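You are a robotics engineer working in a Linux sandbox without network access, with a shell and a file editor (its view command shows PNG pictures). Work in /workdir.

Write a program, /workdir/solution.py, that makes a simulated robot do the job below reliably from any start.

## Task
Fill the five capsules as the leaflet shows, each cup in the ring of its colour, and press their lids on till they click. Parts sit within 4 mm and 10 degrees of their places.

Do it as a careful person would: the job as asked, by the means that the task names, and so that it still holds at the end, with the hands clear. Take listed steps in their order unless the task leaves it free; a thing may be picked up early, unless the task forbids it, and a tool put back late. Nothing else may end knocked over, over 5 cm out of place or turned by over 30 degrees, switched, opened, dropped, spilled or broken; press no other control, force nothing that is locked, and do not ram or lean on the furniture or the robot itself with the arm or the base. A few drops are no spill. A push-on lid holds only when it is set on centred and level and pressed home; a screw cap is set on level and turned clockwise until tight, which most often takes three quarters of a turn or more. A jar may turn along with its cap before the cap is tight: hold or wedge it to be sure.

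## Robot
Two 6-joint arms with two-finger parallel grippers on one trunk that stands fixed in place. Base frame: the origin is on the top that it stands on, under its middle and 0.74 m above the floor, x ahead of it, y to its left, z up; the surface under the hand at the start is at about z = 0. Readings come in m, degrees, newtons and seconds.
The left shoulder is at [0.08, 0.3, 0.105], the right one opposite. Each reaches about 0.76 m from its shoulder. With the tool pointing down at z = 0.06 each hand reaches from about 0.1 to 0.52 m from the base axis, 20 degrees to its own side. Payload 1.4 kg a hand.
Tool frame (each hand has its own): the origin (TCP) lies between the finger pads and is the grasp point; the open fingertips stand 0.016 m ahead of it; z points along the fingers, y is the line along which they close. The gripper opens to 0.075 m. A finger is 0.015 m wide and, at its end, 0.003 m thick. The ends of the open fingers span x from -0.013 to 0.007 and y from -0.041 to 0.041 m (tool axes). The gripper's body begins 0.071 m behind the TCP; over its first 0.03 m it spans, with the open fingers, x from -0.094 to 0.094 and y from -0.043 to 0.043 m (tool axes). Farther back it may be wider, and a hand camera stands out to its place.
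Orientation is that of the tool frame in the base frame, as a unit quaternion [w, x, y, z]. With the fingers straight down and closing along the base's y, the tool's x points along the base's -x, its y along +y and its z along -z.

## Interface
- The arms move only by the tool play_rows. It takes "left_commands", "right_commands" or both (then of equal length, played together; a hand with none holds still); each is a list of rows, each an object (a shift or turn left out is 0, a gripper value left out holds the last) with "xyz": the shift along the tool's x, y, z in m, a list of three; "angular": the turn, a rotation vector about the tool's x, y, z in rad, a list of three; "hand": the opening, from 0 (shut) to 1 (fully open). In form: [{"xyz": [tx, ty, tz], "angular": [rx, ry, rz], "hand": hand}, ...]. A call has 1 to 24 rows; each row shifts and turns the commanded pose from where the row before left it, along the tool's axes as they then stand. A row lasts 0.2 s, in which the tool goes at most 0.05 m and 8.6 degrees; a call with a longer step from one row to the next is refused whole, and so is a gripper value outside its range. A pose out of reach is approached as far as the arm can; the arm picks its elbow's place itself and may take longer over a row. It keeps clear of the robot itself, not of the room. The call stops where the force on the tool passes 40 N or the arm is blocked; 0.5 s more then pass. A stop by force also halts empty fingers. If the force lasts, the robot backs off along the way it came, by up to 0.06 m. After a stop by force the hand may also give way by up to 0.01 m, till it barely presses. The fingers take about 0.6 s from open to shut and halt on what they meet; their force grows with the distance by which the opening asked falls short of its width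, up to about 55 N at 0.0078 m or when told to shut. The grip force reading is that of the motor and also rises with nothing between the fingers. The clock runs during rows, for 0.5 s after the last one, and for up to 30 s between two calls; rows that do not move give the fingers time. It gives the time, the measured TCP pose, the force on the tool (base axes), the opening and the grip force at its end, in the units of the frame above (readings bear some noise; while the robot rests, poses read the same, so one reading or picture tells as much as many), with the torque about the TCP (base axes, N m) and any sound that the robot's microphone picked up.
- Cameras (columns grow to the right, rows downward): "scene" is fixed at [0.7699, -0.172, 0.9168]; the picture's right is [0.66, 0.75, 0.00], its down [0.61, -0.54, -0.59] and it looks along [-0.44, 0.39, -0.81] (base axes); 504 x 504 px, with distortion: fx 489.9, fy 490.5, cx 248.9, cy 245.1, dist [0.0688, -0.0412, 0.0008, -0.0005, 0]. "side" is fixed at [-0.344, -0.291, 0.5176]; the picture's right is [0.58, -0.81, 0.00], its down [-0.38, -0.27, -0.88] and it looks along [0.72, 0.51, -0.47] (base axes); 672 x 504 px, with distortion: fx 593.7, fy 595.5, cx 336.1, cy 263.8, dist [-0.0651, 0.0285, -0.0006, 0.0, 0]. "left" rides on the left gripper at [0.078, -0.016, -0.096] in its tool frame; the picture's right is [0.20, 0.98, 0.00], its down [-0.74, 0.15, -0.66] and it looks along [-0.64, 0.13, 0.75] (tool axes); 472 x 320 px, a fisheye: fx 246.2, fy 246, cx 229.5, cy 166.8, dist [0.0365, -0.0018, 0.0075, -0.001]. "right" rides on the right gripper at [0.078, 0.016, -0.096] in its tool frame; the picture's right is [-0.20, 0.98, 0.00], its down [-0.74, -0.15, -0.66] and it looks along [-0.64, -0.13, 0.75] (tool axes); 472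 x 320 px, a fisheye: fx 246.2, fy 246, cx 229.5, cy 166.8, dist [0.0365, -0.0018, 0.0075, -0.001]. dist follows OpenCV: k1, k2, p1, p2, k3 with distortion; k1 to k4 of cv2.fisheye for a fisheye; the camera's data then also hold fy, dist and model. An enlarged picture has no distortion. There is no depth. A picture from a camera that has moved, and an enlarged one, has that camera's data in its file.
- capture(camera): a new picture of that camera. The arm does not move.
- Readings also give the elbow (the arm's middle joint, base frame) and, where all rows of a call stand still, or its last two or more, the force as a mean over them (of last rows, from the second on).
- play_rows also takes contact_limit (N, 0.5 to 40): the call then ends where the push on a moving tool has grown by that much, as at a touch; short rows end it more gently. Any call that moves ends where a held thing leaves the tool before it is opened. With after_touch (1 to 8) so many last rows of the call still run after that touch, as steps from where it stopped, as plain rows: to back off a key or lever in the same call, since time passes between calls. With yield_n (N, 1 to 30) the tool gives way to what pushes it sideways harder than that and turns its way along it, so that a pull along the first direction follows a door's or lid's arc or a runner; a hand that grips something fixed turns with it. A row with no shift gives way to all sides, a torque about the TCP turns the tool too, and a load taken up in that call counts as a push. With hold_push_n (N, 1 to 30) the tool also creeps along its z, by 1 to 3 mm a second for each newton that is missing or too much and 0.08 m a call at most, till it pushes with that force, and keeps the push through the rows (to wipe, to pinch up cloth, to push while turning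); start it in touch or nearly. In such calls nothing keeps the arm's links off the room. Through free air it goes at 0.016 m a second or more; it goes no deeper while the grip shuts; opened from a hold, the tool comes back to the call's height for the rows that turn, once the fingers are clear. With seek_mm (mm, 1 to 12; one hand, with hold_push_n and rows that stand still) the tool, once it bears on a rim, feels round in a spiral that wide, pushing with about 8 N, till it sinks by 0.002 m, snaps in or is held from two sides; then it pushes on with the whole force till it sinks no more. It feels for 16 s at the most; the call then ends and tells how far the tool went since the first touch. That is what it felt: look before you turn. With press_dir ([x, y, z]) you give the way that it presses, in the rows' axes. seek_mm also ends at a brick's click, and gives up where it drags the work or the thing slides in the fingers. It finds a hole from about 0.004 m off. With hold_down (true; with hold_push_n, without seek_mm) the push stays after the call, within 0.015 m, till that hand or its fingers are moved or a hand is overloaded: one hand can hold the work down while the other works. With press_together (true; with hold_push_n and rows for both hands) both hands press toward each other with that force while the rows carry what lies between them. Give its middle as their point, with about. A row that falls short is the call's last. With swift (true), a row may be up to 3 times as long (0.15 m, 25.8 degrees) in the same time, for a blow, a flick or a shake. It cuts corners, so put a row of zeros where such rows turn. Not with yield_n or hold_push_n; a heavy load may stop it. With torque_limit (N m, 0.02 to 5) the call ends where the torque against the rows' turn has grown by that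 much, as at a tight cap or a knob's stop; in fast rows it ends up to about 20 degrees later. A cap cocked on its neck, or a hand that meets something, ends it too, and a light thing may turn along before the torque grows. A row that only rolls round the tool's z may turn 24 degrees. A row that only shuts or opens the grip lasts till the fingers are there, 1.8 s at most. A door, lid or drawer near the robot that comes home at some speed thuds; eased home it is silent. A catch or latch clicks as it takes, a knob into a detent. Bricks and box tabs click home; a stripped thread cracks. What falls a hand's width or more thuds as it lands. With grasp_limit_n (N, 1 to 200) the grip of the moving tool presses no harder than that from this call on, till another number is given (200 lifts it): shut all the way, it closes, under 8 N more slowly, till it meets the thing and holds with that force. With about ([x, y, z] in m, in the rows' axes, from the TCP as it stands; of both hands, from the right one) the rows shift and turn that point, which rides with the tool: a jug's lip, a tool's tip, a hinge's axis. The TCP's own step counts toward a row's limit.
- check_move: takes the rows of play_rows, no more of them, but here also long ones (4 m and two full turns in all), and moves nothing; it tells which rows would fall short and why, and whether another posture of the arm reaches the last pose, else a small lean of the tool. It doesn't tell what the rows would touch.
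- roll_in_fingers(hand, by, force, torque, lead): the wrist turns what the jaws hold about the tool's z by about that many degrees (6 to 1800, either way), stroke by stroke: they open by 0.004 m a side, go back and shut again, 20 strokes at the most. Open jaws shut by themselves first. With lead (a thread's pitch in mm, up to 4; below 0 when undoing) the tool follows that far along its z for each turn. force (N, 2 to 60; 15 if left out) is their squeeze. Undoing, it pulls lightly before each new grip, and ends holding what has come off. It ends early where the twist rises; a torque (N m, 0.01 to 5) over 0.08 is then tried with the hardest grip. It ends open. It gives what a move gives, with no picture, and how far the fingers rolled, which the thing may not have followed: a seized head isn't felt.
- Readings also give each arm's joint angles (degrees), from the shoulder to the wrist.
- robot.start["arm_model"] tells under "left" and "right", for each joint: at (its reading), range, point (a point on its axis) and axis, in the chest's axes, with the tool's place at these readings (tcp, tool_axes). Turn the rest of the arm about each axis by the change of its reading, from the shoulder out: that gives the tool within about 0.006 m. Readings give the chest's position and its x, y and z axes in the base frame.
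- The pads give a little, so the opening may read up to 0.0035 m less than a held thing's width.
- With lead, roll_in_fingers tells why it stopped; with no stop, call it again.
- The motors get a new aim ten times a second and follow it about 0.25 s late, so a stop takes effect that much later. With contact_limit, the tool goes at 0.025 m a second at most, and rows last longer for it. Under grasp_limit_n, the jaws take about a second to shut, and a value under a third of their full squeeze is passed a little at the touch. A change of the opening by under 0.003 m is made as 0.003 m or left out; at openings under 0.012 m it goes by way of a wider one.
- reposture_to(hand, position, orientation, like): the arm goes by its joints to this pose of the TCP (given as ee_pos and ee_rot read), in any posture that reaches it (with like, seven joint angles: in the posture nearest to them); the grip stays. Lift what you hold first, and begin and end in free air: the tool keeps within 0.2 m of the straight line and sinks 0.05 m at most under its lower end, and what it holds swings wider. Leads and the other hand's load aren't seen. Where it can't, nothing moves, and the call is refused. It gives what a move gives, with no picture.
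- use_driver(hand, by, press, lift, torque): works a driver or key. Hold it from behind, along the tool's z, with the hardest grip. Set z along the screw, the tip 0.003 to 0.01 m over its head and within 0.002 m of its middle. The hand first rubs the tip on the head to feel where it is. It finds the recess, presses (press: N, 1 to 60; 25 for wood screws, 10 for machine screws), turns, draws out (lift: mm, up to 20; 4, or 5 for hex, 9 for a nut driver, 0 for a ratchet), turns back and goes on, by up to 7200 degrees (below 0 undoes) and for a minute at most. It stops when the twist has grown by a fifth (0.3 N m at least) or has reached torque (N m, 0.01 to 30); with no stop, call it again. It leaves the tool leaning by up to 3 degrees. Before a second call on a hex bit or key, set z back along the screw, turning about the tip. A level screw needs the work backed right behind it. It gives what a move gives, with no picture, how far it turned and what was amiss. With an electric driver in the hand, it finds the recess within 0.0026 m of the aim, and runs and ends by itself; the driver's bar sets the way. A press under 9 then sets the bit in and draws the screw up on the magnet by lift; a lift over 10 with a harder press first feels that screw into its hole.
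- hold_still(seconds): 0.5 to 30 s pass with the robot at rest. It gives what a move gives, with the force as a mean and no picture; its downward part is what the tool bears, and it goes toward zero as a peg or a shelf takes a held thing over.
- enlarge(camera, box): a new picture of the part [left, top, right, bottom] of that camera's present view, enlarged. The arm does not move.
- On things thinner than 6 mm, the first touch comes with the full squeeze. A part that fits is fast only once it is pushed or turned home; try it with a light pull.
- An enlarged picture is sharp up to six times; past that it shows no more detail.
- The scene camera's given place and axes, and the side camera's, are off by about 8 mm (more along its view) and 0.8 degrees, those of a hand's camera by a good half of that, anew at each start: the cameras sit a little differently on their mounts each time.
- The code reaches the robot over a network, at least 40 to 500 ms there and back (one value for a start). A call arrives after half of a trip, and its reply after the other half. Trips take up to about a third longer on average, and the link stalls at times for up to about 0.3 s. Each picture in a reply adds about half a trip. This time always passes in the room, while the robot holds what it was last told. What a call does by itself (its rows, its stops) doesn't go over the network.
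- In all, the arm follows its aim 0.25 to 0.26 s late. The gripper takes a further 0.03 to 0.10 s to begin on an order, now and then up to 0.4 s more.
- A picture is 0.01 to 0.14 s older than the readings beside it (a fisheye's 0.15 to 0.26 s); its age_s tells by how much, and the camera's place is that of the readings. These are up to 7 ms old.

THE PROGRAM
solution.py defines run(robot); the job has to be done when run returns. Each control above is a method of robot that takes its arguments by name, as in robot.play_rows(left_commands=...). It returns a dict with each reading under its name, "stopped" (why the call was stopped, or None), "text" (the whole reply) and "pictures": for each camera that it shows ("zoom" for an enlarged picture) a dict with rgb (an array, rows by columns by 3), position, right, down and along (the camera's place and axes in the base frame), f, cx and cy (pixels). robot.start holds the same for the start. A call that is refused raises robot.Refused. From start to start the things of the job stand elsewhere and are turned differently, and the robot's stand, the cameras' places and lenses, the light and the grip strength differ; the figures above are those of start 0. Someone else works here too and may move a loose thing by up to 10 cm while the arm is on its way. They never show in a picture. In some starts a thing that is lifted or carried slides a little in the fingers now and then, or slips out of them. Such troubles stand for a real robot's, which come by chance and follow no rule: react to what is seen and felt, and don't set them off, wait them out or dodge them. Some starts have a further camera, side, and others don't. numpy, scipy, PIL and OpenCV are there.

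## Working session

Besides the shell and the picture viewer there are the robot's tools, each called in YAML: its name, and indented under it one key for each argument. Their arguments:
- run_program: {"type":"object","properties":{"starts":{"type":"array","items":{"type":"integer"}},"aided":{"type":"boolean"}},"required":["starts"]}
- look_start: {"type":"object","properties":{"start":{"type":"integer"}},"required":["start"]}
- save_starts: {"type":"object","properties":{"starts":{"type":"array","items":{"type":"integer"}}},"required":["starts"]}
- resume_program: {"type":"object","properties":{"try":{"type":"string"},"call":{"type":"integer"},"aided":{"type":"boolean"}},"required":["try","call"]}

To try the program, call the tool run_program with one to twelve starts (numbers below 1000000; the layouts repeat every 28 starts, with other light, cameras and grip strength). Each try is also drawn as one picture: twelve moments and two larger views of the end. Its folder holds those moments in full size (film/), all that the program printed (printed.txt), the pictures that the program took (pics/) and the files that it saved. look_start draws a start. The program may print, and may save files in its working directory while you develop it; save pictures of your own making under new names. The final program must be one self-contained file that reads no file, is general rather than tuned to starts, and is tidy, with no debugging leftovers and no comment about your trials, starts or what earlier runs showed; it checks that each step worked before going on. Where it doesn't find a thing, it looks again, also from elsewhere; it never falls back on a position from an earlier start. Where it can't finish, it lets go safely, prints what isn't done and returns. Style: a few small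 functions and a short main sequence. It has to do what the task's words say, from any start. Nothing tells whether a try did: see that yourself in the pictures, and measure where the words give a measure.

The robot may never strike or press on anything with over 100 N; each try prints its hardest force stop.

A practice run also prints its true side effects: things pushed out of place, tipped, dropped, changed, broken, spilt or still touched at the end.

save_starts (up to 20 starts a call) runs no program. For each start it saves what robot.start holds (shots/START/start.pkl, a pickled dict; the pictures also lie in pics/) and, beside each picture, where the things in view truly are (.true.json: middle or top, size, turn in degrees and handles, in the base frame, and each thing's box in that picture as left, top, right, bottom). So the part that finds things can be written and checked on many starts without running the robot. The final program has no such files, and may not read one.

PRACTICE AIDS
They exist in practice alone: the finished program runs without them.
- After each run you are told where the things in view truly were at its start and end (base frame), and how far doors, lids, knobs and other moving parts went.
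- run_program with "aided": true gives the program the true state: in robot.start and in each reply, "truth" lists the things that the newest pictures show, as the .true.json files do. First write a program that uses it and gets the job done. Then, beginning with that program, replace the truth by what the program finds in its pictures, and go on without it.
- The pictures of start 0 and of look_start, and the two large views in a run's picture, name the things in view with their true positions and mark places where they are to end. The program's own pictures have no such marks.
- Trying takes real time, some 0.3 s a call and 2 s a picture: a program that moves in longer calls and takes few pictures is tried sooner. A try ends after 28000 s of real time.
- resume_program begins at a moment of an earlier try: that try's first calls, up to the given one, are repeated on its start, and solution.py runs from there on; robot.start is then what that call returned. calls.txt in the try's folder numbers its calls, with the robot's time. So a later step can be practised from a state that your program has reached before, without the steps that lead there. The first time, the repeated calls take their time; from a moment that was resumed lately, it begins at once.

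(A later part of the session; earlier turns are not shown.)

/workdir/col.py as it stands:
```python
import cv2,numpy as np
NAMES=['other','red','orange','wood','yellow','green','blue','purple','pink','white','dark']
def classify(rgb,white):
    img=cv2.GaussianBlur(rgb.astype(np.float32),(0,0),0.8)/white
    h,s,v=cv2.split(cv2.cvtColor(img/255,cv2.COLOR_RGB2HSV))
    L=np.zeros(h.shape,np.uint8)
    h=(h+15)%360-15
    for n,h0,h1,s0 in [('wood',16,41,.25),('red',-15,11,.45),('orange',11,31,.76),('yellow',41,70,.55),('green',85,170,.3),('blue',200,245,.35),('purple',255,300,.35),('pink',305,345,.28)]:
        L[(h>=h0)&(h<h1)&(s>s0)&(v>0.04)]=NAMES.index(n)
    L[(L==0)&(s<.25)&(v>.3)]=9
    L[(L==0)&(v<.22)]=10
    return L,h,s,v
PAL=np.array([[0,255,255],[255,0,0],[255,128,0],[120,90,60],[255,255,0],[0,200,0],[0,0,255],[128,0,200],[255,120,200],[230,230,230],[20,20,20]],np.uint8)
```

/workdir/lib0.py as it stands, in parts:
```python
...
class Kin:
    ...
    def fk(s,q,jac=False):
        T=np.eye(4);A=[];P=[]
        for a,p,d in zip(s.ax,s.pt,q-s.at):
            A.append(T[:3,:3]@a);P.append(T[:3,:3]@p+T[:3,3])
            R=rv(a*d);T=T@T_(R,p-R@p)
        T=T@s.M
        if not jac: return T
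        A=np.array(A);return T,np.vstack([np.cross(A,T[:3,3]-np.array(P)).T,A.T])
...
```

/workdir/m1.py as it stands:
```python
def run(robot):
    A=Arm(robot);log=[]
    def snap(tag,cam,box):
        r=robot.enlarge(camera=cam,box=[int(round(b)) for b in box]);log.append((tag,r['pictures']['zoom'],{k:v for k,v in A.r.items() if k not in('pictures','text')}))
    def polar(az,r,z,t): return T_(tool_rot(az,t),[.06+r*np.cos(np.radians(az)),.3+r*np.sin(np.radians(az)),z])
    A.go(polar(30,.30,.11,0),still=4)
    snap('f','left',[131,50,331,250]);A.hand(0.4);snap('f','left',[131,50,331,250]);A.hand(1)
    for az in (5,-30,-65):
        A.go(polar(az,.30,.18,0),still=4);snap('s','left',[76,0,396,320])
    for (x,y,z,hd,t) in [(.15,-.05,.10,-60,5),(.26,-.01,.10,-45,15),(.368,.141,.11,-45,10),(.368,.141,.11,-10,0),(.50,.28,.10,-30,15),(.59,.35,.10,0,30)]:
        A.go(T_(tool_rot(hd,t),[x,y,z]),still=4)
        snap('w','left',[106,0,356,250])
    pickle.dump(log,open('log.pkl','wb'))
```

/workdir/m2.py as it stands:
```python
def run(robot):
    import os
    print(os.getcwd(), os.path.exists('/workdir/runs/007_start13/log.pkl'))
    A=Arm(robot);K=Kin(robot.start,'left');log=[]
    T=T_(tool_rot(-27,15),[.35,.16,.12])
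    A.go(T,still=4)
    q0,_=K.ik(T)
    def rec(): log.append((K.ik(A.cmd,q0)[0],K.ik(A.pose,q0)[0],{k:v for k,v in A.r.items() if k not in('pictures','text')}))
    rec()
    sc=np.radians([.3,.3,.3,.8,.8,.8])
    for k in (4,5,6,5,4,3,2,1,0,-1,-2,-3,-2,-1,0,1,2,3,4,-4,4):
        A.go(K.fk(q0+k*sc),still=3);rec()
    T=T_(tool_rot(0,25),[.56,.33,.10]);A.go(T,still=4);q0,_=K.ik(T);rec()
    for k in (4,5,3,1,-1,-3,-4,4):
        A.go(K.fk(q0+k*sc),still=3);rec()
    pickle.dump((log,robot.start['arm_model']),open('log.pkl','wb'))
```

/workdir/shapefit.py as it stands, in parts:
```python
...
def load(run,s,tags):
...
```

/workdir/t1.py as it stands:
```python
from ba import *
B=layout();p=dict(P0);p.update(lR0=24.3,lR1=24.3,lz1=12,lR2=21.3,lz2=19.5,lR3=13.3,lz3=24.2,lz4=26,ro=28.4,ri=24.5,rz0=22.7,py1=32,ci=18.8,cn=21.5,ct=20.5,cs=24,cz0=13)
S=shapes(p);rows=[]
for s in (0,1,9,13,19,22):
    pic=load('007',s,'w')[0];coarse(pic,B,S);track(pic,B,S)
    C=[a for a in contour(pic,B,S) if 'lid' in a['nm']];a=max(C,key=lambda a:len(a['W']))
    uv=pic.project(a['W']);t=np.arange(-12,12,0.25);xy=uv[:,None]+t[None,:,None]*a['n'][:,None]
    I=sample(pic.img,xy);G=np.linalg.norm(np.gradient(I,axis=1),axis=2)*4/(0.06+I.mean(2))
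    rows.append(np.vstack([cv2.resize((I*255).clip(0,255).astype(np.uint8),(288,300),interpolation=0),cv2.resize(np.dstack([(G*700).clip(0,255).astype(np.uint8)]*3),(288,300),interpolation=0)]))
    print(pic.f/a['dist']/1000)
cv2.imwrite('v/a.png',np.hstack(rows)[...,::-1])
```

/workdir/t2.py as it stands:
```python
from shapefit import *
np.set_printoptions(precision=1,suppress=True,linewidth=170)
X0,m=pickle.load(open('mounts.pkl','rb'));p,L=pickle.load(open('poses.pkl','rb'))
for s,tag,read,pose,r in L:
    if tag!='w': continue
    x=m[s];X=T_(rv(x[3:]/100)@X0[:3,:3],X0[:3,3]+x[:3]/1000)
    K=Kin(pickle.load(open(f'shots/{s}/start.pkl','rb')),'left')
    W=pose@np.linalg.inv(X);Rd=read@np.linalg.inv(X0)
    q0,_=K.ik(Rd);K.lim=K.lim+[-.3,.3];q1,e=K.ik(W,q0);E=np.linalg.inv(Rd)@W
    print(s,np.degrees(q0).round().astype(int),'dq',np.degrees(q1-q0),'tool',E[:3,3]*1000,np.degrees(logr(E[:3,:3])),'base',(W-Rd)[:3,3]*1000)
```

```bash
cd /workdir; cat > t3.py <<'EOF'
from lib0 import *
np.set_printoptions(precision=2,suppress=True,linewidth=190)
for s in (1,7,13):
    log,am=pickle.load(open(f'runs/008_start{s}/log.pkl','rb'))
    K=Kin({'arm_model':am,'chest position':[0,0,.105]},'left')
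    X=[];Y=[]
    for i,(qc,q,r) in enumerate(log):
        _,Jm=K.fk(q,True);tau=Jm.T@np.r_[r['left_mean force'],r['left_ft_torque']]
        X.append(np.degrees(qc-q));Y.append(tau)
        if s==1 or i>18: print(i,np.degrees(q-log[0 if i<22 else 22][1]),'lag',X[-1],'tau',tau)
    X=np.array(X);Y=np.array(Y)
    for sl in (slice(0,22),slice(22,None)):
        print('K Nm/rad, off',[np.polyfit(np.radians(X[sl,j]),Y[sl,j],1).round(2).tolist() for j in range(6)],'band',np.ptp(X[sl],axis=0)/2)
print(K.ax,K.pt,np.degrees(K.lim))
EOF
python t3.py
```

```text
0 [0. 0. 0. 0. 0. 0.] lag [ 0.22 -1.63  1.36 -1.5   1.01 -0.47] tau [-0.01 -0.39 -1.1  -0.72 -0.05  0.03]
1 [ 1.23 -0.12  1.38  0.86  3.27  1.89] lag [ 0.19 -0.31  1.18  0.84  0.94  0.84] tau [-0.07 -0.26 -0.74 -0.5   0.06 -0.07]
2 [ 1.3  -0.11  1.93  1.6   4.2   2.63] lag [ 0.42 -0.02  0.93  0.9   0.8   0.9 ] tau [-0.11 -0.21 -0.54 -0.37  0.09 -0.06]
3 [ 1.48 -0.01  1.86  2.66  4.7   3.29] lag [0.54 0.18 1.29 0.64 1.1  1.04] tau [-0.05 -0.33 -0.67 -0.38  0.05 -0.06]
4 [ 1.48 -0.07  1.94  2.59  4.59  3.16] lag [ 0.24 -0.06  0.91 -0.09  0.42  0.37] tau [-0.08 -0.21 -0.48 -0.3   0.04 -0.02]
5 [ 1.37 -0.06  1.93  2.57  4.47  3.2 ] lag [ 0.04 -0.37  0.63 -0.87 -0.26 -0.47] tau [ 0.06 -0.07 -0.19 -0.09 -0.04  0.02]
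6 [ 1.25 -0.12  2.06  2.1   4.31  2.95] lag [-0.13 -0.6   0.19 -1.2  -0.9  -1.02] tau [ 0.03 -0.05 -0.33 -0.21  0.03  0.03]
7 [ 1.16 -0.06  1.92  1.36  3.44  1.6 ] lag [-0.34 -0.97  0.04 -1.26 -0.83 -0.47] tau [-0.01  0.2  -0.01 -0.15 -0.01  0.04]
8 [ 1.13 -0.1   1.99  0.64  2.98  1.23] lag [-0.61 -1.22 -0.33 -1.34 -1.17 -0.9 ] tau [ 0.1   0.09 -0.23 -0.24 -0.05  0.05]
9 [ 0.62 -0.1   1.91 -0.01  1.83  0.36] lag [-0.4  -1.53 -0.55 -1.49 -0.82 -0.83] tau [ 0.18  0.35  0.25  0.01 -0.11  0.07]
10 [ 0.32 -0.56  1.99 -1.29  1.12 -0.62] lag [-0.4  -1.36 -0.93 -1.01 -0.91 -0.65] tau [ 0.19  0.34  0.06 -0.17 -0.07  0.04]
11 [ 0.07 -0.64  1.92 -1.85  0.48 -1.07] lag [-0.45 -1.59 -1.16 -1.25 -1.07 -1.  ] tau [ 0.17  0.4   0.29 -0.02 -0.06  0.07]
12 [-0.34 -1.41  1.98 -2.92 -0.4  -2.1 ] lag [-0.34 -1.12 -1.53 -0.98 -0.99 -0.77] tau [ 0.11  0.46  0.29 -0.04 -0.08  0.03]
13 [-0.35 -1.42  1.95 -2.87 -0.41 -2.12] lag [-0.03 -0.81 -1.19 -0.23 -0.18  0.05] tau [ 0.08  0.26  0.14 -0.03  0.02 -0.01]
14 [-0.22 -1.42  1.93 -2.84 -0.28 -2.14] lag [ 0.14 -0.51 -0.87  0.54  0.49  0.87] tau [-0.    0.16  0.07 -0.05  0.01 -0.04]
15 [-0.06 -1.43  1.9  -2.56 -0.08 -1.29] lag [ 0.28 -0.2  -0.54  1.06  1.09  0.82] tau [-0.02  0.19  0.26  0.08 -0.   -0.01]
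16 [ 0.01 -1.33  1.72 -1.82  0.96 -0.48] lag [ 0.51  0.   -0.07  1.12  0.85  0.81] tau [-0.13  0.15  0.32  0.1   0.08 -0.07]
17 [ 0.18 -1.35  1.76 -0.66  1.62  0.1 ] lag [0.64 0.32 0.19 0.76 0.99 1.02] tau [-0.18  0.16  0.5   0.32  0.07 -0.04]
18 [ 0.6  -1.33  1.75 -0.14  2.46  0.79] lag [0.52 0.61 0.51 1.04 0.95 1.14] tau [-0.09 -0.09  0.05  0.08  0.05 -0.07]
19 [ 0.82 -1.25  1.81  1.11  3.33  1.8 ] lag [0.6  0.82 0.75 0.59 0.88 0.92] tau [-0.2  -0.12  0.05  0.12  0.08 -0.06]
20 [-0.52 -1.66  1.8  -3.51 -1.06 -2.93] lag [-0.46 -1.17 -1.64 -1.19 -1.14 -0.74] tau [ 0.2   0.44  0.33  0.03 -0.12  0.06]
21 [ 0.95 -1.45  1.97  0.2   3.35  1.88] lag [0.47 1.03 0.59 1.5  0.86 0.84] tau [-0.12 -0.35 -0.32 -0.03  0.04 -0.04]
22 [0. 0. 0. 0. 0. 0.] lag [-0.16  1.78 -2.5  -0.24 -0.63  0.22] tau [ 0.13  0.83  1.49  1.21 -0.   -0.  ]
23 [0.31 1.43 0.1  1.13 1.46 2.23] lag [ 0.73  1.55 -1.4   1.84  1.1   1.2 ] tau [-0.05  0.31  0.88  0.78  0.01 -0.08]
24 [ 0.81  1.71 -0.2   2.51  2.39  3.39] lag [ 0.53  1.57 -0.8   1.25  0.97  0.84] tau [-0.29  0.41  0.92  0.77  0.06 -0.04]
25 [ 0.79  1.72 -0.24  2.43  2.25  3.27] lag [-0.05  0.96 -1.35 -0.27 -0.48 -0.65] tau [ 0.14  0.44  0.9   0.74 -0.03  0.06]
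26 [ 0.48  1.72 -0.64  1.7   1.11  2.  ] lag [-0.34  0.36 -1.56 -1.13 -0.94 -0.98] tau [ 0.13  0.77  1.21  0.92 -0.03  0.04]
27 [ 0.09  1.78 -1.54  0.49 -0.48  0.18] lag [-0.55 -0.3  -1.26 -1.52 -0.95 -0.76] tau [0.01 0.84 1.02 0.66 0.01 0.06]
28 [-0.46  1.67 -1.42 -1.87 -2.01 -1.17] lag [-0.6  -0.79 -1.97 -0.77 -1.03 -1.01] tau [ 0.18  0.62  0.46  0.14 -0.02  0.04]
29 [-0.74  1.72 -2.31 -2.03 -2.89 -2.27] lag [-0.62 -1.14 -1.38 -1.41 -0.94 -0.71] tau [0.02 0.74 0.79 0.48 0.   0.06]
30 [ 0.68  1.75 -2.26  2.12  1.43  2.49] lag [0.36 1.23 0.97 0.84 1.14 0.94] tau [-0.11 -0.33 -0.33 -0.19  0.02 -0.06]
K Nm/rad, off [[-15.52, 0.02], [-10.84, -0.04], [-19.4, -0.09], [3.06, -0.11], [3.09, -0.0], [-3.33, 0.0]] band [0.62 1.33 1.5  1.5  1.14 1.08]
K Nm/rad, off [[-11.4, 0.0], [-8.25, 0.6], [-25.04, 0.27], [-1.16, 0.61], [1.19, 0.0], [-3.5, 0.0]] band [0.68 1.46 1.73 1.68 1.08 1.1 ]
19 [ 1.07  1.64 -0.99  1.52  3.32  3.35] lag [0.49 0.46 1.14 0.73 1.05 0.8 ] tau [-0.04 -0.2  -0.23 -0.08  0.01 -0.06]
20 [-0.47  1.54 -1.52 -2.79 -1.21 -1.21] lag [-0.37 -1.83 -0.73 -1.36 -0.82 -1.04] tau [ 0.04  0.47  0.32 -0.04  0.    0.07]
21 [ 0.98  1.25 -0.67  1.34  3.19  2.8 ] lag [0.58 0.86 0.82 0.91 1.17 1.36] tau [-0.06 -0.31 -0.32 -0.06  0.02 -0.08]
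22 [0. 0. 0. 0. 0. 0.] lag [-0.01  1.42 -1.24 -0.19 -0.61 -0.11] tau [0.07 0.53 0.97 0.79 0.02 0.02]
23 [ 0.81  1.08 -0.01  1.81  1.59  2.23] lag [ 0.38  1.54 -0.03  1.2   1.    0.86] tau [-0.11  0.06  0.4   0.42 -0.03 -0.05]
24 [ 1.16  1.37 -0.18  2.97  2.42  3.01] lag [0.34 1.55 0.44 0.84 0.97 0.89] tau [-0.04 -0.2   0.06  0.18 -0.01 -0.01]
25 [ 0.98  1.34 -0.13  2.84  2.26  2.97] lag [-0.08  0.98 -0.21 -0.63 -0.47 -0.68] tau [ 0.03  0.1   0.42  0.41  0.04 -0.02]
26 [ 0.6   1.43 -0.39  1.99  0.91  1.33] lag [-0.3   0.29 -0.54 -1.39 -0.72 -0.63] tau [ 0.21  0.37  0.78  0.69 -0.07  0.07]
27 [-0.12  1.34 -0.65  0.31 -0.89  0.06] lag [-0.18 -0.22 -0.88 -1.3  -0.52 -0.96] tau [0.03 0.6  0.86 0.63 0.01 0.07]
28 [-0.49  1.41 -1.64 -1.05 -2.14 -1.75] lag [-0.42 -0.9  -0.5  -1.54 -0.88 -0.76] tau [ 0.15  0.75  0.81  0.49 -0.03  0.01]
29 [-0.99  1.52 -1.87 -2.22 -3.25 -2.42] lag [-0.21 -1.3  -0.57 -1.17 -0.57 -0.89] tau [ 0.11  0.52  0.54  0.32 -0.02  0.03]
30 [ 0.84  1.43 -1.27  2.28  1.54  2.03] lag [0.35 1.19 1.23 0.73 1.05 1.06] tau [-0.17 -0.37 -0.2  -0.02  0.02 -0.05]
K Nm/rad, off [[-15.04, 0.02], [-11.17, 0.07], [-25.11, 0.1], [-6.16, 0.04], [2.13, -0.0], [-3.78, 0.01]] band [0.48 1.44 1.09 1.23 1.   1.2 ]
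K Nm/rad, off [[-21.34, 0.02], [-14.25, 0.39], [-29.43, 0.39], [-7.27, 0.38], [0.3, -0.01], [-2.44, 0.0]] band [0.4  1.42 1.24 1.37 0.96 1.01]
19 [ 0.9  -1.07  1.13  1.34  3.13  1.42] lag [0.32 0.78 0.94 1.05 0.94 1.02] tau [-0.13 -0.28 -0.22 -0.02  0.11 -0.1 ]
20 [-0.83 -1.39  1.09 -3.25 -1.48 -3.32] lag [-0.35 -1.3  -1.42 -0.76 -0.85 -0.65] tau [ 0.13  0.47  0.26 -0.08 -0.03  0.05]
21 [ 1.01 -1.29  1.6   1.26  3.36  1.62] lag [0.21 1.   0.47 1.14 0.71 0.81] tau [-0.12 -0.31 -0.37 -0.15  0.05 -0.06]
22 [0. 0. 0. 0. 0. 0.] lag [-0.09  0.75  0.01  0.06 -0.79  0.55] tau [0.01 0.71 1.46 1.24 0.02 0.01]
23 [0.58 1.35 0.06 2.88 1.47 2.6 ] lag [0.53 0.6  1.15 0.38 0.94 1.14] tau [-0.11  0.15  0.49  0.46  0.04 -0.07]
24 [0.95 1.27 0.58 2.91 2.33 3.64] lag [0.45 0.98 0.93 1.15 0.88 0.91] tau [-0.13 -0.59 -0.5  -0.23  0.04 -0.04]
25 [0.8  1.23 0.64 2.77 2.14 3.41] lag [ 0.    0.42  0.27 -0.32 -0.53 -0.46] tau [ 0.16 -0.03  0.16  0.2  -0.03  0.04]
26 [0.56 1.18 0.64 1.79 0.83 1.89] lag [-0.35 -0.13 -0.33 -0.93 -0.82 -0.54] tau [0.05 0.19 0.23 0.17 0.02 0.05]
27 [-0.04  1.15  0.58  0.44 -0.8   0.59] lag [-0.36 -0.7  -0.87 -1.18 -0.79 -0.84] tau [ 0.19  0.7   0.81  0.51 -0.03  0.03]
28 [-0.64  1.17 -0.6  -0.75 -2.54 -1.12] lag [-0.35 -1.32 -0.3  -1.59 -0.64 -0.74] tau [ 0.13  0.74  0.88  0.57 -0.03  0.05]
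29 [-0.84  1.23 -0.85 -1.69 -3.02 -1.99] lag [-0.45 -1.68 -0.34 -1.46 -0.97 -0.66] tau [ 0.3   0.57  0.36  0.09 -0.06  0.06]
30 [0.74 1.29 0.71 2.29 1.51 2.64] lag [0.37 0.66 0.49 0.97 0.91 1.1 ] tau [ 0.02 -0.48 -0.47 -0.27 -0.04 -0.01]
K Nm/rad, off [[-18.06, 0.01], [-16.64, -0.11], [-24.37, -0.16], [-3.43, -0.15], [2.78, -0.0], [-3.78, 0.0]] band [0.5  1.31 1.18 1.35 1.07 1.02]
K Nm/rad, off [[-17.35, 0.06], [-20.05, 0.2], [-27.02, 0.43], [-8.44, 0.26], [1.02, -0.01], [-2.66, 0.02]] band [0.49 1.33 1.01 1.37 0.96 0.99]
[[ 0.    0.   -1.  ]
 [ 0.01  1.    0.  ]
 [ 0.01  1.    0.  ]
 [ 0.01  1.    0.  ]
 [ 1.   -0.01 -0.  ]
 [ 0.    0.02  1.  ]] [[0.06 0.3  0.06]
 [0.08 0.3  0.1 ]
 [0.19 0.3  0.34]
 [0.44 0.3  0.36]
 [0.48 0.3  0.28]
 [0.44 0.3  0.25]] [[-148.  173.]
 [ -88.  118.]
 [   2.  175.]
 [ -88.   88.]
 [   2.  178.]
 [-118.  118.]]
```

```bash
cd /workdir; mkdir -p old; mv t1.py t2.py t3.py col.py m1.py m2.py old/; cat > t4.py <<'EOF'
import pickle,numpy as np,cv2
np.set_printoptions(precision=3,suppress=True,linewidth=190)
for s in (0,1,7,9,13,14,19,22):
    L=pickle.load(open(f'runs/007_start{s}/log.pkl','rb'))
    f=L[0][1]['rgb'].astype(float)
    t=np.median(f[:150].reshape(-1,3),0)
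    fi=f[400:470,400:440].reshape(-1,3).mean(0)
    w=t/t.mean()
    I=cv2.GaussianBlur(L[5][1]['rgb'].astype(np.float32),(0,0),1.5)/w.astype(np.float32)/255
    hsv=cv2.cvtColor(I,cv2.COLOR_RGB2HSV)
    m=(hsv[...,1]<.25)&(hsv[...,2]>.3); m[230:]=0
    n,l,st,c=cv2.connectedComponentsWithStats(m.astype(np.uint8));k=[i for i in range(1,n) if 5000<st[i,4]<16000 and st[i,2]<170]
    lid=hsv[np.isin(l,k)]
    b=I[np.isin(l,k)]
    print(s,t,w,'finger',fi.round(0),fi/fi.mean()/w,'lid b/r',np.percentile(b[:,2]/b[:,0],[2,10,50,90]),'v',np.percentile(lid[:,2],[2,10,50]),'table b/r',np.percentile((lambda g:g[...,2]/g[...,0])(cv2.GaussianBlur(f[:170],(0,0),1.5)/w),[2,50,98]))
EOF
python t4.py; python - <<'EOF'
import pickle
print(pickle.load(open('/workdir/mounts.pkl','rb')))
print(pickle.load(open('/workdir/poses.pkl','rb'))[0])
EOF
```

```text
0 [148. 159. 163.] [0.945 1.015 1.04 ] finger [39. 41. 43.] [1.005 0.987 1.008] lid b/r [0.798 0.967 1.105 1.156] v [0.452 0.537 0.898] table b/r [0.974 0.998 1.022]
1 [126. 127. 116.] [1.024 1.033 0.943] finger [27. 28. 26.] [0.991 1.002 1.008] lid b/r [0.804 0.979 1.167 1.187] v [0.319 0.396 0.727] table b/r [0.984 1.006 1.07 ]
7 [120. 118. 107.] [1.043 1.026 0.93 ] finger [22. 21. 19.] [1.014 0.995 0.989] lid b/r [0.804 0.967 1.149 1.198] v [0.333 0.389 0.66 ] table b/r [0.972 1.003 1.033]
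9 [150. 152. 141.] [1.016 1.029 0.955] finger [30. 30. 28.] [1.004 0.999 0.996] lid b/r [0.804 0.973 1.15  1.165] v [0.4   0.483 0.836] table b/r [0.969 0.999 1.018]
13 [130. 130. 122.] [1.021 1.021 0.958] finger [29. 29. 27.] [0.989 1.    1.013] lid b/r [0.816 1.017 1.172 1.21 ] v [0.315 0.379 0.617] table b/r [0.967 1.001 1.039]
14 [125. 132. 129.] [0.972 1.026 1.003] finger [26. 27. 26.] [1.019 0.998 0.984] lid b/r [0.803 0.949 1.09  1.126] v [0.361 0.469 0.759] table b/r [0.966 0.992 1.027]
19 [145. 131. 116.] [1.11  1.003 0.888] finger [36. 32. 28.] [1.01  0.99  0.999] lid b/r [0.806 0.993 1.201 1.235] v [0.354 0.43  0.77 ] table b/r [0.978 1.006 1.024]
22 [144. 143. 135.] [1.024 1.017 0.96 ] finger [28. 27. 25.] [1.02  0.997 0.981] lid b/r [0.804 0.978 1.091 1.163] v [0.418 0.518 0.861] table b/r [0.973 1.    1.019]
(array([[ 2.02320340e-01, -7.38627792e-01, -6.43036130e-01,
         7.82069506e-02],
       [ 9.79319292e-01,  1.52898709e-01,  1.32497961e-01,
        -1.62508124e-02],
       [ 4.52717989e-04, -6.56544720e-01,  7.54286965e-01,
        -9.54898660e-02],
       [ 0.00000000e+00,  0.00000000e+00,  0.00000000e+00,
         1.00000000e+00]]), {0: array([-2.6023463 ,  4.50740021, -1.01960823, -0.35302416,  0.15029901,
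        0.50983715]), 1: array([ 6.66556753, -2.62596933,  0.51956386,  0.41066028,  0.12947462,
       -0.60255206]), 7: array([-0.25168467, -2.48523412, -4.58667542, -0.07127692, -0.05577301,
        0.05250076]), 9: array([ 1.68652117,  0.82111561,  0.03042273,  0.01371763,  0.00466718,
       -0.36525895]), 13: array([ 1.73625068, -1.06256027, -0.43467859, -0.58780413,  0.0719977 ,
       -0.02959747]), 14: array([-3.35132371, -1.19710857, 11.60410247, -0.10101824,  0.07149669,
        0.10905227]), 19: array([ 7.76941023, -2.0235766 , -3.41362914, -1.21809278, -0.02033825,
        0.25703519]), 21: array([ 0.26266106,  2.81672436,  7.14411459, -0.02617156,  0.10375305,
        0.62529835]), 22: array([-5.92115905e+00,  4.86254566e-01, -1.04612301e+00, -1.19176367e+00,
        3.88292239e-03, -1.94802604e-01])})
{'ro': np.float64(28.355399249093807), 'ri': np.float64(24.522891683435624), 'rz0': np.float64(22.590938853282903), 'rz1': 35, 'rzi': np.float64(33.75881815018712), 'px': np.float64(67.89976667087066), 'py0': np.float64(-30.08524506354007), 'py1': np.float64(31.939310482348873), 'cR': np.float64(23.92311020433064), 'cs': np.float64(24.288170496043985), 'cn': 21.5, 'cnz': np.float64(27.721543112067415), 'ct': 20.5, 'ci': np.float64(18.831716118071597), 'cz0': np.float64(12.938106670479563), 'lR0': np.float64(24.11613608031265), 'lz0': 0.5, 'lR1': np.float64(24.04205324372306), 'lz1': np.float64(12.22947174463329), 'lR2': np.float64(20.94278056518512), 'lz2': np.float64(18.967822195125844), 'lR3': np.float64(12.875282560996027), 'lz3': np.float64(23.59829402913075), 'lz4': np.float64(26.05132458689024), 'bR': np.float64(11.884710165134676), 'bz': np.float64(11.634208534558372), 'dw': np.float64(18.173368029971297), 'dh': np.float64(18.4023484858722), 'dr': np.float64(2.097115875656599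), 'kl': np.float64(24.43325542477812), 'kw': np.float64(12.011783614985553), 'kz0': np.float64(3.9384491753611455), 'kz1': np.float64(10.397431441032388), 'kx': np.float64(-0.09210366454773243), 'kcl': np.float64(13.394694688657655), 'kcw': np.float64(11.271209697786984), 'kz2': np.float64(16.297856127644042), 'kcx': np.float64(-2.0871570709518457), 'uR0': np.float64(8.181421671198908), 'uR1': np.float64(11.802228023066247), 'uz1': np.float64(6.459846561642033), 'uR2': np.float64(8.575933880751396), 'uz2': np.float64(12.25587215163967), 'ux': np.float64(-0.3588159882728333), 'usq': np.float64(0.7682473954914057), 'uh': np.float64(5.841132208597694), 'uhx': np.float64(4.721104452175419), 'uhz': np.float64(17.09265808191622), 'si': np.float64(6.6685725413013035), 'so': np.float64(13.061060149271569), 'sh': np.float64(14.292352143421702), 'sy': np.float64(0.21548979804455778)}
```

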